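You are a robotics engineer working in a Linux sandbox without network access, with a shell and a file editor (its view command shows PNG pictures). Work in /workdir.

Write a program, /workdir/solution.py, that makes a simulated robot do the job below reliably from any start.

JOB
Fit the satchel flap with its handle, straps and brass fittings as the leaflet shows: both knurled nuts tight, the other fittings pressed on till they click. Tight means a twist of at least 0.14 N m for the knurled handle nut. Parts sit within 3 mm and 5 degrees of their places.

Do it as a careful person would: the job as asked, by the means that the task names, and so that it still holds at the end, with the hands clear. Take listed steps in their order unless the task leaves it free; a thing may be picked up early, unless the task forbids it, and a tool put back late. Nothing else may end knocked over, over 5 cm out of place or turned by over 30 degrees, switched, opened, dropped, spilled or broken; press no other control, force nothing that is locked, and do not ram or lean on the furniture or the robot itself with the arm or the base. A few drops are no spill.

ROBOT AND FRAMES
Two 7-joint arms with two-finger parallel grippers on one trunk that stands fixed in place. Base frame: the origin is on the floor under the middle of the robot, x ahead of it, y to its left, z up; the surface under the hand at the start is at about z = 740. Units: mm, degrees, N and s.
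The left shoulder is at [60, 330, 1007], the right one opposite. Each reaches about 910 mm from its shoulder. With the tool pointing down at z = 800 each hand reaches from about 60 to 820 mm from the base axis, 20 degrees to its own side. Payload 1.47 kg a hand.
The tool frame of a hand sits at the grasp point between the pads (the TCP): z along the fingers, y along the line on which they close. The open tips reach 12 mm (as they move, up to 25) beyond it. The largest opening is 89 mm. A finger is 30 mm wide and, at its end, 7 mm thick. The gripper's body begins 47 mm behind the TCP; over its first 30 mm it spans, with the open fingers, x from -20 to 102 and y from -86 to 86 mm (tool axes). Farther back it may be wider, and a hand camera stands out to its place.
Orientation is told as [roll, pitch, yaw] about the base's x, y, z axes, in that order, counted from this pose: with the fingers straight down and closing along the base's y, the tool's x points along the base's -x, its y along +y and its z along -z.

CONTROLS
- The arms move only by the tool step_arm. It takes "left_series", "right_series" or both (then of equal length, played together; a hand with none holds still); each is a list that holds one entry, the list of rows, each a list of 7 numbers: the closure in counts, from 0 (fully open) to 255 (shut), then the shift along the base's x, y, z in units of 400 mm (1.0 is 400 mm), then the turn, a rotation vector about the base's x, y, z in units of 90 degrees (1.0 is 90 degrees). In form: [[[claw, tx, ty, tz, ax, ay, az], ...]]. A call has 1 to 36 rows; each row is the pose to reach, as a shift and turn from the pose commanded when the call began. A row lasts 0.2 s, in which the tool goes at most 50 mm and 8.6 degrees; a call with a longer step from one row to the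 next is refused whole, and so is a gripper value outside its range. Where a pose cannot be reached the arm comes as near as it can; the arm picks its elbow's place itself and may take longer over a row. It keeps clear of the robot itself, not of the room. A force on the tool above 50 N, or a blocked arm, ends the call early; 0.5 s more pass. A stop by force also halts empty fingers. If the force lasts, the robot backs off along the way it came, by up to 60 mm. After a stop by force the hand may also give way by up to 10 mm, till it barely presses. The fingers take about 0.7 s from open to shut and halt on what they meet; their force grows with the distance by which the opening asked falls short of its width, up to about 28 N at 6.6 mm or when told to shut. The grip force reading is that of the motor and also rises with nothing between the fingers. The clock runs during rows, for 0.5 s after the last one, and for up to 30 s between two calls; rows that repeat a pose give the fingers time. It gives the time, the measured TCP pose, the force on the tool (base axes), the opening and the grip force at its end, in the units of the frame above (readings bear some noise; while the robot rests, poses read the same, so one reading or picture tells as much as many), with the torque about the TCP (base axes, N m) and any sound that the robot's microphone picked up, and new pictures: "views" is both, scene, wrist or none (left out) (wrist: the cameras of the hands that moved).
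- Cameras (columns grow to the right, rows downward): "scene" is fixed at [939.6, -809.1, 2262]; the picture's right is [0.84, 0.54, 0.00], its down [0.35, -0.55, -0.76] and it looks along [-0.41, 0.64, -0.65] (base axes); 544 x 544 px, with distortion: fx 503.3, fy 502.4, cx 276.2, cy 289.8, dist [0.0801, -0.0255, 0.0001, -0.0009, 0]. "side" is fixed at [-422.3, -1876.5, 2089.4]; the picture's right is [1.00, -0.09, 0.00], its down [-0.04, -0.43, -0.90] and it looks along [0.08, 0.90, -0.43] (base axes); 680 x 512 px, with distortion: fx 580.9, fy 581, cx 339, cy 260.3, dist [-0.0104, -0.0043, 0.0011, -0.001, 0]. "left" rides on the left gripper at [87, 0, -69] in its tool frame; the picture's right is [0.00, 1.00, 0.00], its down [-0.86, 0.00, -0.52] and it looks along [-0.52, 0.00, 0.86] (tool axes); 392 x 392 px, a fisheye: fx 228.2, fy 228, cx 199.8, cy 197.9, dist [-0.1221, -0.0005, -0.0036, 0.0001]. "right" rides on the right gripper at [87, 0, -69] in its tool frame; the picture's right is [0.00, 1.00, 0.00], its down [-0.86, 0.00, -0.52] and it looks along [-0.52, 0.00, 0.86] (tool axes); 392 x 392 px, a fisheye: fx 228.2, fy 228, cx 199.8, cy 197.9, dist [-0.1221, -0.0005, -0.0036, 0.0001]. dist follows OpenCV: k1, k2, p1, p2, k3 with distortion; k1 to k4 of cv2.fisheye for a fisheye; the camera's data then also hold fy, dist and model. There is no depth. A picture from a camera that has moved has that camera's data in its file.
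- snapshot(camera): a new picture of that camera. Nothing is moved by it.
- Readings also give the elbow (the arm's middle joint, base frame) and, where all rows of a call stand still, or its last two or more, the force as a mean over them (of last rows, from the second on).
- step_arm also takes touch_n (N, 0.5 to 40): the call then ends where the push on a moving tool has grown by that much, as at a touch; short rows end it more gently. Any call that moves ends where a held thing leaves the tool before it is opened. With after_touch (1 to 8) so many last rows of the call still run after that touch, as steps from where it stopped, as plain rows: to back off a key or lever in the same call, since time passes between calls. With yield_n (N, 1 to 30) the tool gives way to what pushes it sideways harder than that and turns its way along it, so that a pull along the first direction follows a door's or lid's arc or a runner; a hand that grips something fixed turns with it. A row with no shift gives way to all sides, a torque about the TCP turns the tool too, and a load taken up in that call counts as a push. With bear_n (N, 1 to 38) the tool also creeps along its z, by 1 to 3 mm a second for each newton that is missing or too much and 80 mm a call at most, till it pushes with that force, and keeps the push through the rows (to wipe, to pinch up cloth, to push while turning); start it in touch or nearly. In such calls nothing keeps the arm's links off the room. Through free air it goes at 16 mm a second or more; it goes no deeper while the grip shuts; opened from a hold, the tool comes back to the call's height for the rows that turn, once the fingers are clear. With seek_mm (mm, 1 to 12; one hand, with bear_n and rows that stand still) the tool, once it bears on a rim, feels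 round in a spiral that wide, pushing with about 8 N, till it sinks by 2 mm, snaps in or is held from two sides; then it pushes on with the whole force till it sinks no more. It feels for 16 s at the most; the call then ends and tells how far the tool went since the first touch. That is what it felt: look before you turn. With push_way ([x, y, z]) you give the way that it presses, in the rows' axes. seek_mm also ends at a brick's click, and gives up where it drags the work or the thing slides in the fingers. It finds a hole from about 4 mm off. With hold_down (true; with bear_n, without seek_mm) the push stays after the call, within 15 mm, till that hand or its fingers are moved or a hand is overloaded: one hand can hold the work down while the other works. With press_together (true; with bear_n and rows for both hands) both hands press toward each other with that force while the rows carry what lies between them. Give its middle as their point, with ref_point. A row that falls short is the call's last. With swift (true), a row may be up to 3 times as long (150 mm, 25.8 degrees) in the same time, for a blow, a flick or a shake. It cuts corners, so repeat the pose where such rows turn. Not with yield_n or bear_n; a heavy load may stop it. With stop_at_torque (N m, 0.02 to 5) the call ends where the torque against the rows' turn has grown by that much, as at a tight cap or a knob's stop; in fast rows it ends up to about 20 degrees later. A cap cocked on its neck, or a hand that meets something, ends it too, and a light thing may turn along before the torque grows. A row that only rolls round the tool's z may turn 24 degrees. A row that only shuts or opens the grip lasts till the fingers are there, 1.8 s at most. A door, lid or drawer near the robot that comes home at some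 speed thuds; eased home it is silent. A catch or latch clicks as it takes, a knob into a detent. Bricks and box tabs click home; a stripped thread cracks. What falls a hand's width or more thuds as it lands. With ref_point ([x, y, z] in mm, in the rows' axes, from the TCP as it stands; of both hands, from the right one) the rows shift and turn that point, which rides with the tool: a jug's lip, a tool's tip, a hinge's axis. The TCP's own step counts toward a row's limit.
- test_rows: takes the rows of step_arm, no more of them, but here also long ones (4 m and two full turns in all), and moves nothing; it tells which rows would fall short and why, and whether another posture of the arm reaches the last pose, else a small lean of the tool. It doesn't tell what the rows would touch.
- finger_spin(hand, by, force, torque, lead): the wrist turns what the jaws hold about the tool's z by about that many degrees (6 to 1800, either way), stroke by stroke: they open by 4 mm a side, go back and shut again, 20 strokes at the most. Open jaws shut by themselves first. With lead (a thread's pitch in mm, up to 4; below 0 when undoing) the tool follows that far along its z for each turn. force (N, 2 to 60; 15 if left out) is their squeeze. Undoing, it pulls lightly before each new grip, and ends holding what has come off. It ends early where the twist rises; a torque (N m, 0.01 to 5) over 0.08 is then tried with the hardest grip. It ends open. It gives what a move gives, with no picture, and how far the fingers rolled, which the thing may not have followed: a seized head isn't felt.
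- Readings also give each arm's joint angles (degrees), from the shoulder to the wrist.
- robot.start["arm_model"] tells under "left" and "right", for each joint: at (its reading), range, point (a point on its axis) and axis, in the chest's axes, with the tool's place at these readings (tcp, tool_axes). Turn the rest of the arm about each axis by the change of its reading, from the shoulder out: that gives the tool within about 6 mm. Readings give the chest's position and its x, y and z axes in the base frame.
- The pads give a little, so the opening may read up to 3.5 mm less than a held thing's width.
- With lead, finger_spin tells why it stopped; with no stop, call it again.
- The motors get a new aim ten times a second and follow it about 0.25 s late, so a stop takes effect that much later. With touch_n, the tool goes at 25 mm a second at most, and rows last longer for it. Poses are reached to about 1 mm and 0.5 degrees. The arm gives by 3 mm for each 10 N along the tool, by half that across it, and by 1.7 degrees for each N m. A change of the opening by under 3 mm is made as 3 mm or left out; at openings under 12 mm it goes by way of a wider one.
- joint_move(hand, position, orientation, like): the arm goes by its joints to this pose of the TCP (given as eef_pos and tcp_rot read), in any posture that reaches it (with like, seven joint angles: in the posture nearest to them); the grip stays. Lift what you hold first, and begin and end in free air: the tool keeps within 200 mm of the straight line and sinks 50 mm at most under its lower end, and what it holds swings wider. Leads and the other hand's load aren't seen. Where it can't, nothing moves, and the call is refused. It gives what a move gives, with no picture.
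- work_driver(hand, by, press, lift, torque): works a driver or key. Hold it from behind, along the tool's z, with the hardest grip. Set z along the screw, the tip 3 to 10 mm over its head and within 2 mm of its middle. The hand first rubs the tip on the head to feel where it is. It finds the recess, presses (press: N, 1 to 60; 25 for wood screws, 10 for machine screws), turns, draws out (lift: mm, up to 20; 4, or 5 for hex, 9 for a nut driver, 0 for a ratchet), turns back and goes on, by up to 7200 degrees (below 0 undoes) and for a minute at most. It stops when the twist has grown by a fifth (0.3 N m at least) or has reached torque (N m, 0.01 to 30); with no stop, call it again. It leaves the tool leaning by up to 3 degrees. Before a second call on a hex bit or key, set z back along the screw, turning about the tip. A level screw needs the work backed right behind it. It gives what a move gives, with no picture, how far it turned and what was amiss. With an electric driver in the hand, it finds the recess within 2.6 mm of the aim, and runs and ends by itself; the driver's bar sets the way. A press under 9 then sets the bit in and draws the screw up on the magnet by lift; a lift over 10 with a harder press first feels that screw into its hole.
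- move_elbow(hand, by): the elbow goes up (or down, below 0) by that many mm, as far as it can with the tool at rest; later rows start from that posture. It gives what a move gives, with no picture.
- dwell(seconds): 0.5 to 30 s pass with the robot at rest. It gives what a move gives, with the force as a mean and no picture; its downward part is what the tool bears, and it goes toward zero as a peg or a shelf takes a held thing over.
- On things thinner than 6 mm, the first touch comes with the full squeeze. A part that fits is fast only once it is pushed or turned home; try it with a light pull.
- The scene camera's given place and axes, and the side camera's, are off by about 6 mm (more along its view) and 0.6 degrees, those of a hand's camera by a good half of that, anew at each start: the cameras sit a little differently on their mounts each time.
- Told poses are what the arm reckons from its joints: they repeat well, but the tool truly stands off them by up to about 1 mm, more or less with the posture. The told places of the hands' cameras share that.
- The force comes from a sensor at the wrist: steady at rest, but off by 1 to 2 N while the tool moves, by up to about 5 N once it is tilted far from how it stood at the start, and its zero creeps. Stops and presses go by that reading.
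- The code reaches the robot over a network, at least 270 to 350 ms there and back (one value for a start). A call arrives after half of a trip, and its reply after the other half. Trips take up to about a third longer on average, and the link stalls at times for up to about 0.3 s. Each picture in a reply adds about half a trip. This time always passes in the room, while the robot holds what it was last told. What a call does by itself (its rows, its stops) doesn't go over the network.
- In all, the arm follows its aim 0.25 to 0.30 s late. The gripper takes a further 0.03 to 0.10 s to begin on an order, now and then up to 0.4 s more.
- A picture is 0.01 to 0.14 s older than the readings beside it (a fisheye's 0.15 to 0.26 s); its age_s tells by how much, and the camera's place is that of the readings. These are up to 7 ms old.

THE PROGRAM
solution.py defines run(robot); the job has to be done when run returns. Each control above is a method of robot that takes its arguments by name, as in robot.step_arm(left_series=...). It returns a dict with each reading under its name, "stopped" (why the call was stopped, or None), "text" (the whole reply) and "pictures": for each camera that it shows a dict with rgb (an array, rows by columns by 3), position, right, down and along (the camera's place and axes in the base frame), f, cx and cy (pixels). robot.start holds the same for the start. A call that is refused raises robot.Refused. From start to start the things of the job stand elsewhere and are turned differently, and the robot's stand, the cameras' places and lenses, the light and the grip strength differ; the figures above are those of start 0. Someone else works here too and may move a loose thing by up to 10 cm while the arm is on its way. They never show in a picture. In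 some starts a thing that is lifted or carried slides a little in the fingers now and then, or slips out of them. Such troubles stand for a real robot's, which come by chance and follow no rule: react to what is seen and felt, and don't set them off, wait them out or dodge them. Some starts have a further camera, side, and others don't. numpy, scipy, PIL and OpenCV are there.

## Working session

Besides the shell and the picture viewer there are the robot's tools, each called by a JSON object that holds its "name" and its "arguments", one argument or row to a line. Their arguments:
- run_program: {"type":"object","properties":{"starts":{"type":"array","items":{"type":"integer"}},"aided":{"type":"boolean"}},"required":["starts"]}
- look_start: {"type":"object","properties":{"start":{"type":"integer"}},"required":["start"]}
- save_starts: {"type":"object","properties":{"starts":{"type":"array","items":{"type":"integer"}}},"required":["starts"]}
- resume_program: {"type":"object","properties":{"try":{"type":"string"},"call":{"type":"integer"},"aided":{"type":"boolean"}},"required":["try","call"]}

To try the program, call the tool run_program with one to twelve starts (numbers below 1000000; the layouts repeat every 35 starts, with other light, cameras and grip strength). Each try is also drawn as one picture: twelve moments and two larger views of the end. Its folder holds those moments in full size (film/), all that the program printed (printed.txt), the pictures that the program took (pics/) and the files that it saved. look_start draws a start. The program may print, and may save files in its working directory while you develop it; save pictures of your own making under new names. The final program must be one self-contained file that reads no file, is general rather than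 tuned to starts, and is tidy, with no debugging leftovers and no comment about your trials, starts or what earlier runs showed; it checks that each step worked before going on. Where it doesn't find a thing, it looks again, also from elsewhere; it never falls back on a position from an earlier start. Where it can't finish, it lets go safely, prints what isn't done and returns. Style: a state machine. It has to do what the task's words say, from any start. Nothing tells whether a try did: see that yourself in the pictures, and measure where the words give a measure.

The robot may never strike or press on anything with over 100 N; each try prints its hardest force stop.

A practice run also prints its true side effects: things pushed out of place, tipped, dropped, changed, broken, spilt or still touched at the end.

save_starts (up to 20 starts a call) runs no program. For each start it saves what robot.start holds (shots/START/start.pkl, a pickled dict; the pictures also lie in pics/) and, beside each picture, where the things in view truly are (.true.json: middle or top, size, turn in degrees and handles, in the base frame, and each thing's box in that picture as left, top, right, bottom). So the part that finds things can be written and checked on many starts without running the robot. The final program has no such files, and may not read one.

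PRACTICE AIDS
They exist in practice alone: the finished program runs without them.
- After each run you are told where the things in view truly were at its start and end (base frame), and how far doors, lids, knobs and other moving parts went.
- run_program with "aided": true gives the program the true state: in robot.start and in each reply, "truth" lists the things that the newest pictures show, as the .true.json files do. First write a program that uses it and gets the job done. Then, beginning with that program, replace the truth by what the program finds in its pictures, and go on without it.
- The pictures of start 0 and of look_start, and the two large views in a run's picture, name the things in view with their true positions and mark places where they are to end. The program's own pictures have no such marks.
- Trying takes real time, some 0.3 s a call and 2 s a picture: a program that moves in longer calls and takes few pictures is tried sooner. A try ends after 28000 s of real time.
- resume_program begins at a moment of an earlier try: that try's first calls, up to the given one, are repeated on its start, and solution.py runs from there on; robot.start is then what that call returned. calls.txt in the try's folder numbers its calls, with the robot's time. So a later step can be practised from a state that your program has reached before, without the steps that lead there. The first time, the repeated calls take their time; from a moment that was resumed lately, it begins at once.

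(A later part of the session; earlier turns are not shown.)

```bash
cd /workdir; cat dev/p5_arm.py dev/p6_bench.py
```

```text
# ---------------------------------------------------------------- the arms

class Arm:
    """One arm with its gripper and camera. It keeps track of the pose last commanded."""
    SPAN = 643.0        # greatest distance from the shoulder to the wrist
    SPRING = 0.2        # how far the hand gives outward for each newton that it presses down with
    SWING = 164.0       # greatest angle between the camera's side and the way out from the shoulder

    def __init__(self, robot, hand):
        self.robot, self.hand, self.reply = robot, hand, robot.start
        self.side = -1 if hand == 'left' else 1
        self.shoulder = np.array(robot.start['chest position']) + (60, -330 * self.side, 0)
        self.hub = np.array([540.0, -200 * self.side, 1030, 15 * self.side, 0, 0])
        self.parking = np.array([520.0, 400, 1030, 9, 0, 0] if hand == 'left' else [330.0, -640, 1060, -49, 0, 0])
        self.closure, self.mount, self.clicks, self.stuck = 0.0, np.zeros(6), 0, False
        self.most_cramp = 80.0      # how much nearer the hand may come than is good for the elbow
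        self.balance = white_balance(robot.start['pictures'][hand]['rgb'])
        self.take_stock()

    def read(self, name):
        return np.array(self.reply[f'{self.hand}_{name}'], float)

    @property
    def axes(self):
        return Rotation.from_euler('xyz', self.read('tcp_rot'), degrees=True).as_matrix() * (-1, 1, -1)

    @property
    def stance(self):
        _, y, z = self.axes.T
        ahead = unit(np.cross(UP, y))
        return self.unwound(np.r_[self.read('eef_pos'), bearing(ahead), np.degrees(np.arcsin([z @ ahead, -y[2]]))])

    @property
    def opening(self):
        return float(self.read('gripper_width'))

    def take_stock(self):
        self.aim, self.aim_axes, self.samples = self.read('eef_pos'), self.axes, 1

    def outward(self, point):
        return bearing(np.asarray(point, float)[..., :3] - self.shoulder)

    def unwound(self, stance):
        """The same stance, its facing counted so that the wrist need not pass its limit."""
        stance = np.array(stance, float)
        stance[..., 3] = self.outward(stance) + wrap(stance[..., 3] - self.outward(stance))
        return stance

    def wrist(self, stances):
        """The wrist's places, counted from the shoulder."""
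        return np.asarray(stances)[..., :3] - 247 * tool_axes(stances)[..., 2] - self.shoulder

    def slack(self, stances):
        """By how much the arm could reach farther; below zero where it cannot take the stance."""
        link = self.wrist(stances)
        axial = (link * tool_axes(stances)[..., 2]).sum(-1)
        radial = np.sqrt(np.maximum((link * link).sum(-1) - axial ** 2, 0))
        return self.SPAN - np.hypot(radial - 76, axial)

    def cramp(self, stances):
        """By how much the hand is nearer than where the elbow begins to stick out behind the robot's flank."""
        link = self.wrist(stances)
        fold = np.interp(-self.side * bearing(link), (-30, 0, 25), (415, 460, 505))
        return np.clip(fold - np.hypot(apart(link, (0, 0)) + 51, link[..., 2] - 293), 0, None)

    def sprawl(self, points):
        """By what angle the arm swings farther out to its side than leaves the elbow over free floor."""
        return np.clip(-self.side * self.outward(points) - 22, 0, None)

    def winding(self, stances):
        return np.abs(wrap(stances[..., 3] - self.outward(stances)))

    def bend(self, stances):
        """By what angle the fingers point below the forearm's line. Near zero the wrist swings wildly."""
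        link, span = self.wrist(stances), self.SPAN - np.maximum(self.slack(stances), 0)
        dip = 0.21 - np.arcsin(unit(link)[..., 2]) + np.arccos(np.clip((span ** 2 + 30221) / (690 * span), -1, 1))
        below = -heading(bearing(link)) * np.sin(dip)[..., None] - UP * np.cos(dip)[..., None]
        return np.degrees(np.arcsin((tool_axes(stances)[..., 2] * below).sum(-1)))

    def strain(self, stances):
        """How awkward it is for the arm to take the stances from above; NEVER where it cannot."""
        above, bend, winding = drawn_back(stances, 60), self.bend(stances), self.winding(stances)
        slack, cramp = np.minimum(self.slack(stances) - 3, self.slack(above)), self.cramp(above)
        able = (slack > 1) & (cramp < self.most_cramp) & (winding < self.SWING)
        able &= bend > np.where(np.abs(stances[..., 4:]).max(-1) > 56, 10, -15)
        strain = np.clip(12 - slack, 0, None) + 0.3 * cramp + 1.2 * np.clip(22 - bend, 0, None) + (winding / 80) ** 4
        return np.where(able, strain, NEVER)

    def within_reach(self, stances, spare=1.0, cramp=np.inf, bend=-np.inf):
        """The stances, moved toward the shoulder or away from it as far as it takes to reach them,
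        and leaning less where the wrist would be bent by less than given."""
        stances = np.array(stances, float)
        for _ in range(4):
            lean = np.linalg.norm(stances[..., 4:], axis=-1) + 1e-9
            stances[..., 4:] *= np.clip(1 - 0.5 * (bend - self.bend(stances)) / lean, 0, 1)[..., None]
            shift = np.minimum(self.slack(stances) - spare, 0) + np.maximum(self.cramp(stances) - cramp, 0)
            stances[..., :3] += heading(self.outward(stances)) * shift[..., None]
        return stances

    def spread(self, stances, step, swing=8.0):
        """The way through the stances, cut into steps no longer than given."""
        stances, way = self.unwound(stances), []
        for a, b in zip(stances, stances[1:]):
            count = max(np.linalg.norm((b - a)[:3]) / step, np.linalg.norm((b - a)[3:]) / swing, 1)
            way.append(np.linspace(a, b, int(np.ceil(count)) + 1)[1:])
        return np.vstack(way)

    def rows_to(self, stances):
        return np.hstack([stances[:, :3] - self.aim, rotvec_of(tool_axes(stances) @ self.aim_axes.T)])

    def series(self, rows):
        rows = [[self.closure] + [float(v) for v in np.r_[row[:3] / 400, row[3:] / 90]] for row in rows]
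        return {self.hand + '_series': [rows]}

    def send(self, rows, **options):
        """Plays rows of shifts and turns from the commanded pose; tells why they were stopped, if so."""
        self.reply = self.robot.step_arm(**self.series(rows), **options)
        self.aim, self.aim_axes = self.aim + rows[-1][:3], turn(rows[-1][3:]) @ self.aim_axes
        miss = self.read('eef_pos') - self.aim
        if self.reply['stopped'] or 'bear_n' in options or np.linalg.norm(miss) > 4:
            self.take_stock()
        elif np.linalg.norm(self.read('ft_force')) < 2.5 and np.abs(rows[-1]).max() > 1.5:
            self.samples += 1
            self.aim = self.aim + miss / self.samples
            self.aim_axes = turn(rotvec_of(self.axes @ self.aim_axes.T) / self.samples) @ self.aim_axes
        self.clicks += any(line.startswith('heard') and ('snap' in line or 'click' in line)
                           for line in self.reply['text'].splitlines())
        if 'something outside' in (self.reply['stopped'] or ''):
            self.most_cramp, self.stuck = max(min(self.most_cramp, self.cramp(self.stance)) - 30, 10), True
        if 'left the tool' in (self.reply['stopped'] or ''):
            raise Trouble('the part slipped out of the fingers')
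        return self.reply['stopped']

    def follow(self, stances, step=40.0, swing=8.0, rest=0, **options):
        """Goes through the stances; tells why it was stopped on the way, if so."""
        way = self.spread(np.vstack([self.stance, stances]), step, swing)
        way = np.vstack([way] + [way[-1:]] * rest)
        parts = np.array_split(way, int(np.ceil(len(way) / min(170 // swing, 36))))
        for part in parts:
            asked = {name: value for name, value in options.items() if name != 'views' or part is parts[-1]}
            if self.send(self.rows_to(part), **asked):
                break
        return self.reply['stopped']

    def can_follow(self, stances):
        """Asks the robot whether the way through the stances would get to its end."""
        way = stances[np.linspace(0, len(stances) - 1, 12).round().astype(int)]
        rows = self.rows_to(way)
        for before, rotvec in zip(rows[:, 3:], rows[1:, 3:]):
            rotvec -= 360 * unit(rotvec) * (np.linalg.norm(rotvec - before) > 180)
        verdict = self.robot.test_rows(**self.series(rows))['text']
        note('  TEST', verdict) if 'short' in verdict else 0
        return not re.search(rf'fall short: row [\d, ]*{len(way)} ', verdict)

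    def go(self, stances, **options):
        """Goes through the stances, and makes sure that it got there."""
        goal = np.atleast_2d(stances)[-1]
        for way in (stances, goal):
            if self.follow(way, **options):
                raise Trouble(self.reply['stopped'])
            miss = self.stance - self.unwound(goal)
            if np.linalg.norm(miss[:3]) < 2 and np.abs(miss[3:]).max() < 2:
                return
            self.take_stock()
        self.stuck = True
        raise Trouble(f'the {self.hand} arm fell short of its aim')

    def spin(self, angle, per_row, **options):
        """Turns about the fingers, anticlockwise seen from above; tells why it was stopped, if so."""
        angles = np.linspace(0, angle, int(np.ceil(abs(angle) / per_row)) + 1)[1:, None]
        return self.send(np.hstack([np.zeros((len(angles), 3)), -angles * self.aim_axes[:, 2]]), **options)

    def ask_opening(self, width):
        self.closure = float(np.clip(255 * (1 - width / 89), 0, 255))

    def grip(self, width):
        self.ask_opening(width)
        self.send(np.zeros((1, 6)))

    def bear(self, force, before):
        """Goes from pushing down with one force to another. The arm gives outward under a load,
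        so it draws inward by as much."""
        inward = -self.SPRING * (force - before) * heading(self.outward(self.stance))
        self.send(np.tile(np.r_[inward, 0, 0, 0], (5, 1)), bear_n=force, push_way=[0, 0, -1])
        note('  bear', force, self.stance.round(1), self.read('ft_force'), self.clicks)

    def feel_for_hole(self):
        self.send(np.zeros((6, 6)), bear_n=8, seek_mm=4, push_way=[0, 0, -1])
        self.send(np.zeros((5, 6)), bear_n=1, push_way=[0, 0, -1])

    @property
    def leaning(self):
        """Whether the elbow has wandered from its posture, which leans it away from the robot's flank."""
        way = self.outward(self.stance)
        swivel = -self.side * (self.read('joint angles')[2] + 0.17 * (self.stance[3] - way) + 0.45 * way)
        return not -28 < swivel < 6

    def straighten(self, stance):
        """Goes by the joints to an upright stance in free air, with the elbow above the hand."""
        way = float(self.outward(stance))
        self.reply = self.robot.joint_move(
            hand=self.hand, position=[float(v) for v in stance[:3]], orientation=[0, 0, float(wrap(stance[3] + 180))],
            like=[self.side * (way - 6), 4, self.side * 6, 102, 0, 74, -self.side * float(wrap(stance[3] - way))])
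        self.stuck = False
        self.take_stock()
        if self.reply['stopped']:
            raise Trouble(self.reply['stopped'])

    def view(self):
        """The picture of the last reply, or a new one."""
        if self.hand not in self.reply.get('pictures', {}):
            self.reply = {**self.reply, **self.robot.snapshot(camera=self.hand)}
        return View(self.reply['pictures'][self.hand], self)


# ---------------------------------------------------------------- the bench

class Thing:
    """A loose part, with the pose in which it was last seen or left. A stray one may not lie flat."""

    def __init__(self, shape, pose, score=1.0):
        self.shape, self.pose, self.score, self.stray = shape, np.array(pose, float), score, False


@functools.cache
def tool_points(opening):
    """Points all over the hand, its camera and the wrist, in the tool's axes."""
    knuckles = 42 + opening / 2
    bulky = [((-20, 20), (-knuckles, knuckles), (-77, -47)), ((-30, 30), (-62, 62), (-150, -60)),
             ((30, 104), (-18, 18), (-90, -50)), ((-50, -30), (-25, 25), (-105, -62))]
    points = [box_points(box, 4 if box[2][0] > -20 else 9) for box in finger_boxes(opening)]
    points += [box_points(box, 14) for box in bulky] + [box_points(((-45, 45), (-45, 45), (-290, -150)), 30)]
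    return np.vstack(points)


def underside(shape, margin=0.0):
    return box_points((*zip(shape.corners.min(0) - margin, shape.corners.max(0) + margin), (0, 0)), 4)


class Bench:
    """What stands on the bench, and where."""
    CELL = 2.0
    CLUTTER = 45.0      # height allowed for what is seen but not known
    FLOOR = 20.0        # height that an empty hand allows everywhere for low things that may have been moved
    ON_FLAP = 7.0       # height at which parts that have strayed onto the flap are looked for

    def __init__(self, flap):
        self.flap, self.leaflets = flap, []
        self.loose, self.fitted, self.suspects, self.homes = [], [], [], []
        self.low, self.high = flap[:2] - (400, 720), flap[:2] + (420, 520)
        self.points = grid(self.low, self.high, self.CELL, TABLE)
        self.slopes = self.clutter = self.inside = np.zeros(self.points.shape[:2], np.float32)
        self.mat = np.zeros(self.points.shape[:2], bool)

    def at(self, chart, points):
        cells = np.rint((points[..., :2] - self.low) / self.CELL).astype(int)
        return chart[np.clip(cells[..., 0], 0, chart.shape[0] - 1), np.clip(cells[..., 1], 0, chart.shape[1] - 1)]

    @property
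    def racks(self):
        """Shapes and poses of the racks, told from the strips that first lay on them."""
        loads = {shape: [home.pose for home in self.homes if home.shape in strips and home.pose[2] > TABLE + 10]
                 for shape, strips in RACKS.items()}
        return [(shape, np.r_[np.mean(poses, 0)[:2], TABLE, poses[0][3]]) for shape, poses in loads.items() if poses]

    def pose_of(self, place):
        return compose(self.flap, np.array(place.pose, float))

    def standing(self, without=None):
        """Shapes and poses of all the known things but the leaflets."""
        return ([(FLAP, self.flap)] + self.racks + [(place.shape, self.pose_of(place)) for place in self.fitted]
                + [(thing.shape, thing.pose) for thing in self.loose if thing is not without])

    def heights(self, margin, without=None):
        """A chart of heights above the table, everything widened by margin."""
        chart = self.clutter * self.CLUTTER
        tops = [(pose[2] + high - TABLE, carry(pose, level(outline)))
                for shape, pose in self.standing(without) for outline, high in shape.bulk]
        for high, outline in sorted(tops, key=lambda top: top[0]):
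            cells = np.rint((outline[:, 1::-1] - self.low[::-1]) / self.CELL * 8).astype(np.int32)
            cv2.fillPoly(chart, [cells], float(high), shift=3)
        return cv2.dilate(chart, disc(margin / self.CELL))

    def headroom(self, chart, stances, in_tool):
        """For each stance, how far points that ride with the tool stay above a chart."""
        points = stances[:, None, :3] + in_tool @ np.swapaxes(tool_axes(stances), 1, 2)
        return (points[..., 2] - TABLE - self.at(chart, points)).min(1)

    def shade(self, view):
        """Leaves the leaflets, and what they hide, out of a picture."""
        across, up = np.linspace(-214, 214, 11), np.linspace(-2, LEAFLET_SIZE[1] + 4, 9)
        for leaflet in self.leaflets:
            face = carry(leaflet, on_leaflet(across[:, None], up))
            for i, j in np.ndindex(len(across) - 1, len(up) - 1):
                view.hide(face[i:i + 2, j:j + 2].reshape(-1, 3))
        return view

    def find_leaflets(self, views):
        poses = spot(views, LEAFLET, self.flap[:2] + (0, -1000), self.flap[:2] + (340, 250), TABLE, 4,
                     yaws=np.arange(-24, 25, 2.0))
        self.leaflets = [pose for pose in poses if colour_scores(views, LEAFLET, pose[None])[0] > 0.8]
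        self.slopes = np.full(self.slopes.shape, -100.0, np.float32)
        for leaflet in self.leaflets:
            depth, across, _ = np.moveaxis(local(leaflet, self.points), -1, 0)
            face = np.minimum((depth + 12) * np.tan(np.radians(LEAFLET_SLOPE)), LEAFLET.height + 10)
            self.slopes = np.maximum(self.slopes, np.where(LEAFLET.covers(leaflet, self.points, 12), face, -100))

    def find_top(self, views):
        """Charts the distance from the bench's front edge, and its bare mats; tells where other things show."""
        wood = top_view(views, 'wood', self.points)[..., 0] > 0.5
        grey, light = cv2.split(top_view(views, 'mat', self.points))
        front = median_filter(wood.argmax(0), 401, mode='reflect')
        self.inside = self.CELL * (np.arange(len(wood))[:, None] - front)
        self.mat = (grey > 0.5) & (self.inside > 0)
        self.mat &= np.abs(light - np.median(light[self.mat])) < 0.4
        return ~self.mat & ~wood & (self.inside > 8) & np.any([view.sees(self.points) for view in views], 0)

    def unfitted(self, view, colour):
        """A picture without the fitted parts of a colour, which could be taken for loose ones."""
        view = copy.copy(view)
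        view.clear = view.clear.copy()
        for place in self.fitted:
            for outline, high in place.shape.bulk if place.shape.colour == colour else ():
                wider = level(outline + 2.5 * unit(outline - outline.mean(0)))
                view.hide(carry(self.pose_of(place), np.vstack([wider, wider + high * UP])))
        return view

    def may_lie(self, shape, points):
        """Whether a part may lie at these points of the table's, the flap's or the racks' height."""
        rise = points[..., 2] - TABLE
        racked = not self.homes or np.any([rack.covers(pose, points, 12) for rack, pose in self.racks], 0)
        borne = np.where(rise == self.ON_FLAP, FLAP.covers(self.flap, points, 5),
                         ~FLAP.covers(self.flap, points, -5) & ((rise == 0) | (rise == RACK_HEIGHT) & racked))
        return borne & (self.at(self.inside, points) > 0.25 * shape.radius - 9)

    def search(self, views, shape, low, high, most):
        """Matches for this shape within a patch of the bench, doubtful ones too."""
        views = [self.unfitted(view, shape.colour) for view in views]
        patches = [(low, high, TABLE + rise) for rise in (0, RACK_HEIGHT)[:1 + (shape in RACKED)]]
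        patches.append((np.maximum(low[:2], self.flap[:2] - 180), np.minimum(high[:2], self.flap[:2] + 180),
                        TABLE + self.ON_FLAP))
        found = [judge(views, shape, pose) for patch in patches if (patch[1] - patch[0])[:2].min() > 20
                 for pose in spot(views, shape, *patch, most, functools.partial(self.may_lie, shape))]
        return [Thing(shape, pose, score) for score, pose in found if score > 0.7 * shape.sure]

    def credit(self, views, match):
        """How far a match is to be believed."""
        shape, pose = match.shape, match.pose
        seen = np.any([view.sees(carry(pose, shape.probes[:, 0])) for view in views], 0).mean()
        racked = pose[2] > TABLE + 10 and (not self.homes or any(rack.covers(at, pose) for rack, at in self.racks))
        return match.score * seen + 0.08 * racked - 0.2 * any(apart(pose, suspect) < 25 for suspect in self.suspects)

    def clashes(self, match, without=None):
        """Whether a match lies within another part. A clear one may have fallen onto the frame or the lock."""
        bearers = (FRAME, LOCK) if match.score > match.shape.sure + 0.06 else ()
        return any(thing.shape.covers(thing.pose, match.pose, 3)
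                   for thing in self.loose if thing is not without and thing.shape not in bearers)

    def candidates(self, views, shape, low, high, most):
        """Matches in all the postures that need a model of their own; a tipped brass part passes for an upright one."""
        return [match for posture in postures(shape)[:1 if shape.lumps else None]
                for match in self.search(views, posture, low, high, most)]

    def recognise(self, view, thing):
        """Takes a part's pose from a picture, where it was or within a hand's breadth; tells whether it showed."""
        before, shape = thing.pose, thing.shape.upright if thing.shape.lumps else thing.shape
        score, pose = judge([self.unfitted(view, shape.colour)], shape, before)
        found = [Thing(shape, pose, score)] if self.may_lie(shape, before[:3]) or not thing.stray else []
        if score < shape.sure + 0.2 or thing.stray:
            found += self.candidates([view], shape, before - 140, before + 140, 10)
        found = [match for match in found if match.score > shape.sure and not self.clashes(match, thing)]
        note('  seen', [(match.shape.tip, match.pose.round().tolist(), round(match.score, 2)) for match in found[:5]] if len(found) > 1 else '')
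        if found:
            match = max(found, key=functools.partial(self.credit, [view]))
            thing.shape, thing.pose, period = match.shape, match.pose, match.shape.period
            thing.pose[3] = before[3] + (wrap(match.pose[3] - before[3], period) if period else 0)
            thing.stray |= thing.pose[2] == TABLE + self.ON_FLAP
        return bool(found)

    def find_parts(self, views, places):
        """Lists the parts for these places afresh, and charts what else lies about."""
        strange, self.loose = self.find_top(views), []
        for shape in LARGEST_FIRST:
            wanted = sum(place.shape is shape for place in places)
            found = self.candidates(views, shape, self.low + 60, self.high - 60, 3 + 5 * wanted) if wanted else []
            for match in sorted(found, key=functools.partial(self.credit, views), reverse=True):
                if wanted and not self.clashes(match):
                    match.stray = min((apart(match.pose, home.pose) for home in self.homes), default=0) > 8
                    self.loose.append(match)
                    wanted -= 1
        self.homes = self.homes or [Thing(thing.shape, thing.pose) for thing in self.loose]
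        self.clutter = np.zeros_like(self.clutter)
        self.mat |= (self.heights(12) > 0) & (self.inside > 10)
        strange &= (self.heights(16) == 0) & (self.slopes < 0)
        self.clutter = np.float32(cv2.morphologyEx(np.uint8(strange), cv2.MORPH_OPEN, disc(3)))
```

```bash
cd /workdir; cat dev/p2_view.py dev/p3_find.py; cat dev/z_dev.py; cat dev/x_stress.py
```

```text
# ---------------------------------------------------------------- pictures

def tip_reach(opening):
    """How far the fingertips stand beyond the TCP."""
    return np.interp(opening, (0, 14, 26, 38, 50, 70, 89), (24.6, 25.0, 24.6, 23.8, 22.2, 18.0, 11.5))


def box_points(box, spacing):
    counts = [int(np.ceil(abs(b - a) / spacing)) + 1 for a, b in box]
    return np.array(list(itertools.product(*(np.linspace(a, b, n) for (a, b), n in zip(box, counts)))))


def finger_boxes(opening):
    """Boxes, in the tool's axes, around the fingertips, the fingers and their links."""
    tip, half = tip_reach(opening), opening / 2
    return [((-x, x), (side * max(half - inner, 0), side * (half + outer)), z) for side in (-1, 1)
            for x, inner, outer, z in ((15, 0, 7.5, (tip - 14, tip)), (15, 0, 15, (tip - 42, tip - 14)),
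                                       (19, 2, 38, (-47, tip - 42)))]


def white_balance(rgb):
    """Gains that make the gripper's white body, at the foot of a hand camera's picture, grey."""
    rows, columns = rgb.shape[:2]
    white = np.median(rgb[int(0.91 * rows):int(0.97 * rows), int(0.38 * columns):int(0.64 * columns)], (0, 1))
    return white.mean() / white


def ramp(value, zero, one):
    return np.clip((value - zero) / (one - zero), 0, 1)


def sample(image, uv, mode=cv2.INTER_LINEAR):
    count = uv.size // 2
    flat = np.zeros((count // 256 + 1, 256, 2), np.float32)
    flat.reshape(-1, 2)[:count] = uv.reshape(-1, 2)
    values = cv2.remap(image, flat, None, mode)
    return values.reshape((-1,) + image.shape[2:])[:count].reshape(uv.shape[:-1] + image.shape[2:])


class View:
    """One picture of a hand camera."""
    ZOOM = 3

    def __init__(self, picture, arm):
        u, _, v = np.linalg.svd(np.array([picture['right'], picture['down'], picture['along']], float))
        self.told_axes, self.told_eye = u @ v, arm.read('eef_pos') + arm.axes @ CAMERA_IN_TOOL
        self.focus = np.array([picture['f'], picture['fy']], np.float32)
        self.middle = np.array([picture['cx'], picture['cy']], np.float32)
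        self.dist = [float(k) for k in picture['dist']]
        self.stance = arm.stance
        self.remount(arm.mount)
        self.rgb = (picture['rgb'] * arm.balance).astype(np.float32)
        self.clear = np.zeros(self.rgb.shape[:2], np.uint8)
        cv2.circle(self.clear, tuple(int(c) for c in self.middle), int(0.87 * self.focus[0]), 1, -1)
        self.clear[int(0.82 * len(self.clear)):] = 0
        for box in finger_boxes(arm.opening):
            self.hide(arm.read('eef_pos') + box_points(box, 10) @ arm.axes.T)
        self.clear = cv2.erode(self.clear, np.ones((3, 3), np.uint8))
        self.colours = colour_maps(self.rgb, self.clear)

    def remount(self, mount):
        """Applies the camera's offset from its told place: a shift and a turn in its own axes."""
        self.eye = self.told_eye + mount[:3] @ self.told_axes
        self.axes = turn(mount[3:]).T @ self.told_axes

    def project(self, points):
        c = (points - self.eye) @ self.axes.T
        r = np.hypot(c[..., 0], c[..., 1]) + 1e-9
        t = np.minimum(np.arctan2(r, c[..., 2]), 1.4)
        t2, k = t * t, self.dist
        scale = t * (1 + t2 * (k[0] + t2 * (k[1] + t2 * (k[2] + t2 * k[3])))) / r
        return c[..., :2] * scale[..., None] * self.focus + self.middle

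    def hide(self, points):
        """Leaves out what lies behind the convex body through these points."""
        cv2.fillConvexPoly(self.clear, cv2.convexHull(self.project(points).round().astype(np.int32)), 0)

    def at(self, image, points):
        return sample(image, self.project(points))

    def sees(self, points):
        return sample(self.clear, self.project(points), cv2.INTER_NEAREST) > 0

    def merit(self, points):
        """How well the picture shows level things at these points."""
        sight = self.eye - points
        return self.sees(points) * np.maximum(unit(sight)[..., 2], 0) ** 3 / np.linalg.norm(sight, axis=-1)

    def across(self, points, tangents):
        """Pixels of points on a line, and the line's normals in the picture."""
        uv = self.project(points)
        return uv, unit(self.project(points + 0.1 * tangents) - uv)[..., ::-1] * (1, -1)

    def edge_strength(self, uv, normals, blur):
        """How strongly the colour changes across the given directions."""
        left, top = np.clip(uv.min((0, 1)).astype(int) - 9, 0, None)
        right, bottom = uv.max((0, 1)).astype(int) + 10
        tone = cv2.GaussianBlur(np.log(self.rgb[top:bottom, left:right] + 25), (0, 0), blur)
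        grey = tone.mean(2, keepdims=True)
        tone = cv2.resize(grey + 1.6 * (tone - grey), None, fx=self.ZOOM, fy=self.ZOOM, interpolation=cv2.INTER_LANCZOS4)
        at, gain = (uv - (left, top) + 0.5) * self.ZOOM - 0.5, self.ZOOM * np.hypot(blur, 0.9) / 8
        slope = sum(sample(cv2.Sobel(tone, -1, 1 - k, k, scale=gain), at) * normals[..., k:k + 1] for k in (0, 1))
        return np.linalg.norm(slope, axis=-1)


def colour_maps(rgb, clear):
    """For each colour, how likely each pixel has it, and a tint that drops by about one where it ends."""
    tone = np.log(cv2.GaussianBlur(rgb, (0, 0), 0.7) + 6)
    warm, gold = tone[..., 0] - tone[..., 1], tone[..., 1] - tone[..., 2]
    light = tone.mean(2) - np.log(np.median(rgb[clear > 0].mean(1)) + 6)
    grey = ramp(np.hypot(warm, gold), 0.4, 0.25)
    tinged = np.abs(cv2.GaussianBlur(warm, (0, 0), 1) - 0.08)
    redder_than_wood = warm - np.minimum(0.17 + 0.32 * gold, 0.85 * gold)
    tan = np.min([redder_than_wood, 0.5 * gold - 0.25 * warm, 0.4 * (warm - 0.12)], 0)
    tan = cv2.GaussianBlur(tan, (0, 0), 0.8)
    maps = {'brass': (ramp(gold - warm, 0.3, 0.5) * ramp(gold, 0.4, 0.55), (gold - 0.7 * warm) / 0.3),
            'yellow': (ramp(gold, 0.15, 0.5), gold),
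            'tan': (ramp(tan, -0.015, 0.015), tan / 0.05),
            'wood': (ramp(warm, 0.06, 0.12) * ramp(gold, 0.2, 0.3) * ramp(gold - warm, 0.45, 0.35), light),
            'red': (ramp(warm - gold, 0.15, 0.3) * ramp(warm, 0.25, 0.4), (warm - gold) / 0.3),
            'dark': (grey * ramp(light, 0.3, 0) * ramp(tinged, 0.16, 0.1), -light / 0.4 - tinged / 0.1),
            'white': (grey * ramp(light, -0.5, -0.2), tone[..., 2] / 0.4),
            'card': (grey * ramp(light, 0.0, 0.25), -gold / 0.3),
            'mat': (ramp(np.hypot(warm + 0.09, gold + 0.05), 0.22, 0.14), light)}
    return {name: np.dstack(pair).astype(np.float32) for name, pair in maps.items()}


# ---------------------------------------------------------------- finding things

def grid(low, high, spacing, z):
    """Points of a level patch; rows go with x, columns with y."""
    x, y = np.meshgrid(*(np.arange(a, b, spacing) for a, b in zip(low[:2], high[:2])), indexing='ij')
    return np.stack([x, y, np.full(x.shape, z)], -1)


def disc(radius):
    return cv2.getStructuringElement(cv2.MORPH_ELLIPSE, (2 * int(radius) + 1,) * 2)


def top_view(views, colour, points):
    """A colour's map at the points, each from the picture that shows it best; zero where none does."""
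    merits = [view.merit(points[::4, ::4]) for view in views]
    best = np.argmax([cv2.erode(merit, np.ones((3, 3), np.uint8)) + 0.01 * merit for merit in merits], 0)
    best = best.repeat(4, 0).repeat(4, 1)[:points.shape[0], :points.shape[1]]
    found = np.zeros(best.shape + (2,), np.float32)
    for k, view in enumerate(views):
        some = points[best == k]
        found[best == k] = view.at(view.colours[colour], some) * view.sees(some)[:, None]
    return found


def colour_scores(views, shape, poses, stride=1):
    """For each pose, the share of the shape's outline at which its colour ends."""
    merits = np.array([view.merit(poses[:, :3]) for view in views]) + 1e-9
    if shape is LEAFLET:
        merits = np.array([local(poses, view.eye)[:, 0] < 40 for view in views]) * merits ** 0.2
    total, weight, shown = np.zeros((3, len(poses)))
    for view, merit in zip(views, merits):
        for some in np.array_split(np.flatnonzero(merit >= 0.6 * merits.max(0)), 1 + len(poses) // 1000):
            inner, beside, foot = np.moveaxis(carry(poses[some], shape.probes[::stride]), 2, 0)
            near = ((beside - inner) * (view.eye - inner)).sum(-1, keepdims=True) > 0
            inner, outer = view.project(inner), view.project(np.where(near, foot, beside))
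            seen = sample(view.clear, inner, cv2.INTER_NEAREST) & sample(view.clear, outer, cv2.INTER_NEAREST)
            inner, outer = (sample(view.colours[shape.colour], uv) for uv in (inner, outer))
            fits = seen * inner[..., 0] * np.clip(inner[..., 1] - outer[..., 1], 0, 1)
            total[some] += merit[some] * fits.sum(1)
            weight[some] += merit[some] * seen.sum(1)
            shown[some] = np.maximum(shown[some], seen.mean(1))
    return total / (weight + 1e-12) * ramp(shown, 0.1, 0.5)


def spot(views, shape, low, high, z, most, allowed=None, yaws=None):
    """Rough poses within a patch at which the shape's colour and outline show, the best first."""
    points = grid(low, high, shape.grain, z)
    likely, tint = cv2.split(top_view(views, shape.colour, points + shape.probes[0, 0, 2] * UP))
    breadth = np.ptp(shape.corners, axis=0).min()
    stands_out = cv2.morphologyEx(tint, cv2.MORPH_TOPHAT, disc((breadth / 2 + 8) / shape.grain)) > 0.4
    seeds = points[cv2.dilate(np.uint8((likely > 0.35) & stands_out), disc(shape.hollow / shape.grain)) > 0]
    if allowed:
        seeds = seeds[allowed(seeds)]
    if yaws is None:
        last = 360 if shape.tip else 180 if shape.period else 1
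        yaws = np.arange(0, last, min(np.degrees(1.5 * shape.grain / shape.radius), 10))
    poses = np.hstack([np.repeat(seeds, len(yaws), 0), np.tile(yaws, len(seeds))[:, None]])
    if not len(poses):
        return []
    if len(poses) > 6000:
        poses = poses[np.argsort(-colour_scores(views, shape, poses, 1 + len(shape.probes) // 12))[:6000]]
    scores, found = colour_scores(views, shape, poses), []
    poses, scores = poses[scores > 0.2], scores[scores > 0.2]
    while len(poses) and len(found) < most:
        pose = poses[scores.argmax()]
        alike = shape.covers(pose, poses, shape.grain) | (apart(pose, poses) < 0.3 * shape.radius)
        top = alike & (scores > 0.95 * scores.max()) & (np.abs(poses[:, 3] - pose[3]) < 12)
        found.append(poses[top].mean(0))
        poses, scores = poses[~alike], scores[~alike]
    return found


def edge_scores(views, shape, poses, blur, centre):
    """For each pose near the centre one, the mean evidence for the shape's edges."""
    total, count = np.zeros(len(poses)), 0
    for view in views:
        points, tangents = shape.edges(local(centre, view.eye))
        shown = view.sees(carry(centre, points))
        points, tangents = points[shown], carry((0, 0, 0, centre[3]), tangents[shown])
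        if shown.any():
            _, normals = view.across(carry(centre, points), tangents)
            strength = view.edge_strength(view.project(carry(poses, points)), normals, blur)
            total, count = total + (strength / (strength + 0.25)).sum(1), count + len(points)
    return total / max(count, 10)


def fit_edges(views, shape, pose, reach):
    """The pose within reach (x, y, z, yaw, in its own axes) at which the edges fit best, and their score."""
    pose, score = np.array(pose, float), 0.0
    reach = np.array(reach, float) * (1, 1, 1, shape.period > 0)
    step = np.array([1.0, 1.0, 1.0, np.degrees(1.0 / shape.radius)])
    for blur, shrink in ((1.2, 1.0), (0.6, 0.4), (0.6, 0.16), (0.6, 0.06)):
        counts = np.ceil(reach / (step * shrink) - 1e-6).astype(int)
        moves = np.array(list(itertools.product(*(range(-n, n + 1) for n in counts)))) * step * shrink
        poses = np.column_stack([carry(pose, moves[:, :3]), pose[3] + moves[:, 3]])
        scores = edge_scores(views, shape, poses, blur, pose)
        pose, score = poses[scores.argmax()], scores.max()
        reach = np.minimum(reach, 1.2 * step * shrink)
    return pose, score


def best_views(views, point):
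    merits = np.array([view.merit(point[:3]) for view in views])
    return [views[k] for k in np.argsort(-merits)[:2] if merits[k] >= 0.7 * merits.max()]


def coverage(view, shape, pose):
    """The share of the part's top that has its colour."""
    points = carry(pose, shape.probes[:, 0])
    seen = view.sees(points)
    return view.at(view.colours[shape.colour], points)[seen, 0].sum() / max(seen.sum(), 1)


def spill(view, shape, pose):
    """The share of a band around a brass part that is brass too, as it is around a piece of something larger."""
    points, tangents, _, high = shape.rims[0]
    band = carry(pose, points + 7 * np.cross(tangents, UP) + high / 2 * UP)
    seen = view.sees(band)
    return (shape.colour == 'brass') * view.at(view.colours['brass'], band)[seen, 0].sum() / max(seen.sum(), 1)


def judge(views, shape, pose):
    """A rough pose made exact, with a score for how well colour and edges agree with it."""
    views, options = best_views(views, pose), []
    for flip in (0, 180) if shape.period == 360 else (0,):
        middle = (shape.rims[0][0].max(0) + shape.rims[0][0].min(0)) * (flip > 0)
        start = compose(pose, np.append(middle, flip))
        fitted, edges = fit_edges(views, shape, start, (5, 3, 0, np.degrees(3 / shape.radius)))
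        colour = colour_scores(views, shape, fitted[None])[0] ** 0.5 * (1 - 1.3 * spill(views[0], shape, fitted))
        options.append((edges * colour, fitted))
    return max(options, key=lambda option: option[0])


def silhouette_scores(view, shape, poses):
    """For poses near each other, of one yaw: how many more brass pixels than others the part would cover."""
    zoom, centre = 3, poses.mean(0)
    origin, half = view.project(centre[:3]), int(zoom * 2 * (shape.radius + 16))
    pixels = origin + grid((-half, -half), (half + 1, half + 1), 1, 0)[..., 1::-1] / zoom
    brass = sample(view.clear * (2 * view.colours['yellow'][..., 0] - 1), pixels)
    silhouette = np.zeros_like(brass)
    for points in shape.lumps:
        outline = (view.project(carry(centre, points)) - origin) * zoom + half
        cv2.fillConvexPoly(silhouette, cv2.convexHull(outline.round().astype(np.int32)), zoom ** -2)
    return sample(cv2.filter2D(brass, -1, silhouette), (view.project(poses[:, :3]) - origin) * zoom + half)


def socket_score(view, shape, pose):
    """How much darker than their surroundings the part's sockets are, where the picture should show them."""
    score = 0.0
    for points in shape.sockets:
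        points = carry(pose, points)
        facing = unit(np.cross(points[3] - points[0], points[1] - points[0])) @ unit(view.eye - points[0])
        light = np.log(view.at(view.rgb, points).mean(1) + 6)
        score += max(facing, 0) * np.clip(np.sort(light[1:])[1] - light[0] - 0.2, -0.3, 0.5)
    return score


def fit_posture(views, shape, point):
    """The shape and pose, near a point of a mat, that best explain pictures of a brass part from several sides.
    Its bright top makes it look a little higher than it is."""
    height, options = TABLE + 1, []
    spots = np.vstack([grid(point - 10, point + 10, 0.4, z).reshape(-1, 3) for z in height + np.linspace(-2, 2, 5)])
    for posture in postures(shape):
        for yaw in np.arange(0, posture.period or 1, 5.0):
            poses = np.column_stack([spots, np.full(len(spots), yaw)])
            scores = sum(silhouette_scores(view, posture, poses) for view in views) - 5 * (spots[:, 2] - height) ** 2
            pose = poses[scores.argmax()]
            score = scores.max() + 150 * sum(socket_score(view, posture, pose) for view in views) - 30 * bool(posture.tip)
            options.append((score, posture, np.r_[pose[:2], TABLE, yaw]))
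    note('  postures', [(s.tip, round(max(o[0] for o in options if o[1] is s))) for s in postures(shape)])
    return max(options, key=lambda option: option[0])[1:]


def stitches_in(view, flap, reach):
    """Which points of the flap's stitch line show within reach of where they are expected, and their pixels."""
    points, tangents = carry(flap, STITCHES[0] + STITCH_HEIGHT * UP), carry((0, 0, 0, flap[3]), STITCHES[1])
    normals, offsets = np.cross(tangents, UP), np.arange(-reach - 2, reach + 2.01, 0.2)
    patch = (points[:, None, None] + offsets[:, None, None] * normals[:, None, None]
             + np.linspace(-2, 2, 7)[:, None] * tangents[:, None, None])
    profile = view.at(np.log(view.rgb[..., 1] + 10), patch).mean(-1)
    ridge = profile[:, 10:-10] - np.maximum(profile[:, :-20], profile[:, 20:])
    bulge = profile[:, 10:-10] - (profile[:, :-20] + profile[:, 20:]) / 2
    offsets, peak = offsets[10:-10], ridge.argmax(1)[:, None]
    weights = np.clip(bulge - 0.4 * np.take_along_axis(bulge, peak, 1), 0, None) + 1e-9
    weights *= np.abs(offsets - offsets[peak]) < 1.1
    found = points + normals * (weights @ offsets / weights.sum(1))[:, None]
    shown = view.sees(points) & (unit(view.eye - points)[:, 2] > 0.45)
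    return shown & (ridge.max(1) > 0.12) & (np.abs(offsets[peak[:, 0]]) < reach - 0.3), view.project(found)


def fit_stitches(views, flap, doubt, mount=None, reaches=(6, 3, 2)):
    """The flap's pose from its stitch line, starting from one that is off by about doubt (x, y, yaw).
    Given a mount, the camera's mount is fitted too. Also tells how many points of the line agree."""
    start = np.r_[flap[:2], flap[3], () if mount is None else mount]
    spread = np.r_[doubt, () if mount is None else (4, 4, 4, 0.4, 0.4, 0.4)]

    def pose_in(guess):
        return np.r_[guess[:2], TABLE, guess[2]]

    def misses(guess):
        found = []
        for view, (shown, pixels) in zip(views, sightings):
            if mount is not None:
                view.remount(guess[3:])
            uv, normals = view.across(carry(pose_in(guess), STITCHES[0][shown] + STITCH_HEIGHT * UP),
                                      carry((0, 0, 0, guess[2]), STITCHES[1][shown]))
            found.append(((pixels[shown] - uv) * normals).sum(1))
        return np.concatenate(found)

    guess = start
    for reach in reaches:
        sightings = [stitches_in(view, pose_in(guess), reach) for view in views]
        guess = least_squares(lambda g: np.r_[misses(g), 0.5 * (g - start) / spread], guess,
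                              loss='soft_l1', f_scale=0.3, x_scale=spread, max_nfev=25).x
        agreeing = int((np.abs(misses(guess)) < 0.6).sum())
    return pose_in(guess), guess[3:], agreeing


import pickle, time, os, glob, zlib, io, traceback
np.set_printoptions(suppress=True, linewidth=200)
LOG = open('log.txt', 'w'); KEEP = []; JOB = [None]; T0 = time.time(); CHARTS = {}
SHAPES = {(s.name, s.tip): s for s in LARGEST_FIRST + TIPPED + (FLAP, LEAFLET)}
def note(*a): print(*a, file=LOG, flush=True)
_view = Arm.view
def view(self):
    v = _view(self); j = JOB[0]
    k = dict(pic=self.reply['pictures'][self.hand], tcp=self.read('eef_pos'), axes=self.axes, opening=self.opening, mount=self.mount.copy(), balance=self.balance,
             state=j.now, hand=self.hand, truth=self.reply.get('truth'), hold=None if j.hold is None else j.hold.copy(), flap=j.bench and j.bench.flap.copy(),
             thing=j.thing and (j.thing.shape.name, j.thing.pose.copy(), j.thing.shape.tip), place=len(PLACES) - len(j.todo), leaflets=j.bench and j.bench.leaflets, call=j.robot.n)
    pickle.dump(k, open('views.pkl', 'ab')); KEEP.append(0); v.index = len(KEEP) - 1
    T = [t for t in k['truth'] or [] if j.thing and t['name'] == j.thing.shape.name and j.now not in ('survey', 'calibrate')]
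    c = T and (j.held_pose() if j.hold is not None else j.thing.pose)
    t = T and min(T, key=lambda t: apart(t['centre'], c))
    if T and apart(t['centre'], c) < (150 if j.thing.shape.upright is not CAP else 25):
        note(f'  view {v.index} true', (np.array(t['centre'][:2]) - c[:2]).round(1), 'z', t['foot_top_z'][0], round(c[2], 1), 'yaw', t['yaw'], round(wrap(c[3]), 1), 'tilt', t['tilt'])
    else: note(f'  view {v.index}')
    return v
Arm.view = view
class Counted:
    def __init__(s, robot): s.r = robot; s.n = 0; s.t = 0
    def __getattr__(s, name):
        f = getattr(s.r, name)
        if name in ('start', 'Refused'): return f
        def g(*a, **k):
            o = f(*a, **k); s.n += 1; s.t = o.get('time', s.t)
            extra = [l for l in o['text'].splitlines() if l.startswith(('heard', 'stopped', 'seek', 'felt')) and 'changed by as much' not in l and 'torque grew' not in l]
            if extra: note('   !', s.n, extra)
            if 'left_joint angles' in o: print(s.n, JOB[0].now, *o['left_joint angles'], *o['right_joint angles'], file=open('joints.txt', 'a'))
            return o
        return g
def fk(q, M):
    R = np.eye(3); t = np.zeros(3); P = []; A = []
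    for k in range(7):
        p = np.array(M['point'][k]); a = np.array(M['axis'][k]); P.append(R @ p + t); A.append(R @ a)
        r = turn(a * (q[k] - M['at'][k])); t = R @ (p - r @ p) + t; R = R @ r
    c = np.array([0, 0, 1007.]); return R @ M['tcp'] + t + c, R @ np.array(M['tool_axes']).T, np.array(P) + c, np.array(A)
_send = Arm.send; MODEL = pickle.load(open('/workdir/shots/18/start.pkl', 'rb'))['arm_model']['left']
def send(self, rows, **o):
    j = JOB[0]
    if self.hand == 'left' and j.bench and np.abs(rows[-1]).max() > 20:
        q = self.read('joint angles'); f = j.bench.flap; worst = (999,)
        for row in rows:
            for it in range(2):
                p, R, P, A = fk(q, MODEL); J = np.vstack([np.cross(A, p - P).T / 1000, A.T])
                e = np.r_[(self.aim + row[:3] - p) / 1000, np.radians(rotvec_of(turn(row[3:]) @ self.aim_axes @ R.T))]
                q = q + np.degrees(J.T @ np.linalg.solve(J @ J.T + 1e-6 * np.eye(6), e))
            c = P[3] + A[3] * 105; d = np.array([c[0] - (f[0] - 550), f[1] + 270 - c[1]])
            worst = min(worst, (round((np.linalg.norm(np.maximum(d, 0)) if d.max() > 0 else d.max()) - 35), q[:3].round().tolist(), p.round().tolist()))
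        if worst[0] < 25: note('   GAP', j.robot.n + 1, *worst)
    return _send(self, rows, **o)
Arm.send = send
class Pk(pickle.Pickler):
    def persistent_id(s, o):
        if isinstance(o, Shape): return ('shape', (o.name, o.tip))
        if isinstance(o, Arm): return ('arm', o.hand)
        if isinstance(o, State): return ('state', o.name)
        if isinstance(o, (Place, Move, Grasp)): return (type(o).__name__, tuple(o))
        if isinstance(o, (Thing, Bench)): return (type(o).__name__, id(o), dict(o.__dict__))
        if isinstance(o, np.ndarray) and o.size > 50000:
            key = zlib.adler32(np.ascontiguousarray(o))
            if key not in CHARTS:
                CHARTS[key] = f'chart{len(CHARTS)}.npz'; np.savez_compressed(CHARTS[key], a=o)
            return ('chart', CHARTS[key])
def snapshot(j, name):
    d = {k: v for k, v in j.__dict__.items() if k not in ('robot', 'views', 'prepare')}
    arms = [{k: v for k, v in a.__dict__.items() if k not in ('robot', 'reply')} for a in (j.left, j.right)]
    b = io.BytesIO(); Pk(b).dump((name, d, arms)); pickle.dump((j.robot.n, b.getvalue()), open('snaps.pkl', 'ab'))
def restore(j, run, call):
    seen = {}
    class Un(pickle.Unpickler):
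        def persistent_load(s, p):
            if p[0] == 'shape': return SHAPES[p[1] if isinstance(p[1], tuple) else (p[1], 0)]
            if p[0] == 'arm': return getattr(j, p[1])
            if p[0] == 'state': return State[p[1]]
            if p[0] == 'chart': return np.load(f'/workdir/runs/{run}/{p[1]}')['a']
            if p[0] in ('Place', 'Move', 'Grasp'): return globals()[p[0]](*p[1])
            o = seen.setdefault(p[1], object.__new__(globals()[p[0]])); o.__dict__.update(p[2]); return o
    f = open(f'/workdir/runs/{run}/snaps.pkl', 'rb'); got = None
    while True:
        try: n, b = pickle.load(f)
        except EOFError: break
        if n == call: got = b
    name, d, arms = Un(io.BytesIO(got)).load(); j.__dict__.update(d)
    for a, v in zip((j.left, j.right), arms): a.__dict__.update(v)
    j.robot.n = call
    return name
def wrap_state(name):
    f = getattr(Job, name)
    def g(self):
        self.now = name; note(f'{name.upper()} call {self.robot.n} t {self.robot.t:.0f} real {time.time()-T0:.0f}', self.thing.shape.name if self.thing else '')
        snapshot(self, name)
        try: r = f(self)
        except Exception as e:
            note('   TROUBLE', repr(e) if isinstance(e, Trouble) else traceback.format_exc()); raise
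        if name == 'list_parts': note('  parts', ' '.join(f'{t.shape.name.split()[-1]}({t.pose[0]:.0f},{t.pose[1]:.0f},{t.pose[2]:.0f}):{t.score:.2f}' for t in self.bench.loose), self.bench.flap.round(1), self.left.mount.round(2))
        if name == 'approach' and self.move and self.thing: note('  move', round(self.move.cost), self.move.arm.hand, *np.round(self.move.grasp), f'ferry{self.move.ferry.pitch} tip{self.thing.shape.tip}' if self.move.ferry else '', self.move.goal.round(), self.thing.pose.round(1), 'J', self.arm.read('joint angles')[:3].round())
        return r
    setattr(Job, name, g)
for s_ in State:
    if s_ is not State.END: wrap_state(s_.name.lower())
def run(robot):
    global white_balance
    resumed = robot.start['time'] > 0.5
    if resumed:
        white_balance = lambda rgb: None
        robot.start['pictures'] = {'left': {'rgb': 0}, 'right': {'rgb': 0}}
    j = JOB[0] = Job(Counted(robot)); j.now = ''
    if resumed:
        robot.start['pictures'] = {}
        first = restore(j, *RESUME)
        if 'experiment' in globals(): return experiment(j)
        j.prepare = lambda: State[first.upper()]
    elif 'experiment' in globals():
        j.prepare(); j.survey(); j.calibrate(); j.list_parts(); snapshot(j, 'choose'); return experiment(j)
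    import resource
    j.run()
    note('END', j.robot.n, j.robot.t, round(time.time() - T0), 'todo', len(j.todo), 'cpu', round(time.process_time()), 'MB', resource.getrusage(0).ru_maxrss // 1024)

STRESS = {BAR: .7, TAB: .4, HANDLE: .8, NUT: .5, STRAP: .5, CAP: .45, KEEPER: .6, FRAME: .5, LOCK: .6}; SEED = 2
_align = Job.align; DROPS = {}
def align(self):
    n = len(self.todo); rng = np.random.default_rng([SEED, n, int(abs(self.robot.start['left_eef_pos'][0]) * 10)])
    if n not in DROPS and rng.random() < STRESS[self.thing.shape]:
        DROPS[n] = 1; arm = self.arm; self.now = 'align'
        if self.thing.shape is NUT:
            self.stroke = self.planner().stroke(arm, self.target); self.move.goal[3] = self.stroke[0] + self.hold[3]
        way = self.planner().route(arm, self.stance_holding(self.goal()), self.load)
        way = arm.spread(np.vstack([arm.stance, way]), 40); k = int(rng.integers(3, max(len(way) - 2, 4)))
        if k > 6: arm.follow(way[:k - 4]); way = way[k - 4:]; k = 4
        S = arm.series(arm.rows_to(way[:k + 3]))
        for row in S['left_series'][0][k:]: row[0] = 255 * (1 - (self.thing.shape.width + 4) / 89)
        arm.reply = arm.robot.step_arm(**S); arm.take_stock()
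        note('   DROP', self.thing.shape.name, self.robot.n, relative(self.bench.flap, self.held_pose()).round())
        raise Trouble('dropped')
    return _align(self)
Job.align = align
```

```bash
cd /workdir; cat /tmp/o2.py; cat dev/off.py; cat dev/lg.sh; ls runs | tail -12
```

```text
exec(open('/workdir/dev/off.py').read())
for a in sys.argv[1:]:
    run,call=a.split(':'); j=job_at(run,int(call))
    if j.thing is None: j.choose()
    j.setbacks=0; t0=time.time()
    p=j.planner(); t=j.thing; m=p.move((j.left,j.right),j.target)
    print(a,j.now,t.shape.name,t.shape.tip,t.pose,t.stray,p.perched,m and (round(m.cost),m.arm.hand,np.round(m.grasp),m.goal.round(),m.ferry and np.round(m.ferry)),m and p.taking(m.grasp),round(time.time()-t0,1),m and p.way_out(m.arm,m.grasp) is not None and p.way_out(m.arm,m.grasp)[[0,-1]])
im=chart_im(j.bench,p.taken==0)
sheet([cv2.resize(im,None,fx=2,fy=2)])
exec(open('/workdir/dev/dv.py').read())
import io
SHAPES={(s.name,s.tip):s for s in LARGEST_FIRST+TIPPED+(FLAP,LEAFLET)}
src=open('/workdir/dev/z_dev.py').read(); exec(src[src.index('def restore'):src.index('def wrap_state')])
class SimArm(Arm):
    stance=None; opening=30.
    def __init__(s,hand): s.hand=hand
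class Bag: pass
def job_at(run,call):
    j=object.__new__(Job); j.left,j.right=SimArm('left'),SimArm('right'); j.robot=Bag(); j.now=restore(j,run,call); return j
def chart_im(b,extra=None):
    h=np.maximum(b.heights(0),b.slopes); im=np.dstack([np.clip(h*6,0,255)]*3); im[...,2]+=90*b.mat*(h<=0); im[...,0]+=60*(b.inside<0)*(h<=0)
    if extra is not None: im[...,1]+=70*extra
    return np.ascontiguousarray(np.clip(im,0,255).astype(np.uint8))
#!/bin/bash
# lg.sh run-dir-suffix [full]
d=$(ls -d /workdir/runs/$1* | tail -1); echo "== $d"; cat $d/printed.txt | uniq -c | head -30
if [ -n "$2" ]; then grep -v -E '^(CHOOSE|PICK|VERIFY|SEAT|SNAP|SCREW|stroke|  view [0-9]*$|  flap|  seen $)' $d/log.txt | sed 's/ real [0-9]*//; s/  */ /g; s/; the commanded pose is now the measured one//' | cut -c1-170
else grep -E 'TROUBLE|DROP|posture |GAP|TEST|^END|Error|^tight|ferry|mount|^seek|press False|!.*(stopped|thud|crack)' $d/log.txt | grep -v 'sank and bears' | sed 's/ real [0-9]*//; s/  */ /g; s/; the commanded pose is now the measured one//' | cut -c1-170; fi
044_start49
044_start51
044_start53
045_start51
046_start42
046_start43
046_start45
046_start47
046_start48
046_start50
046_start51
046_start52
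```

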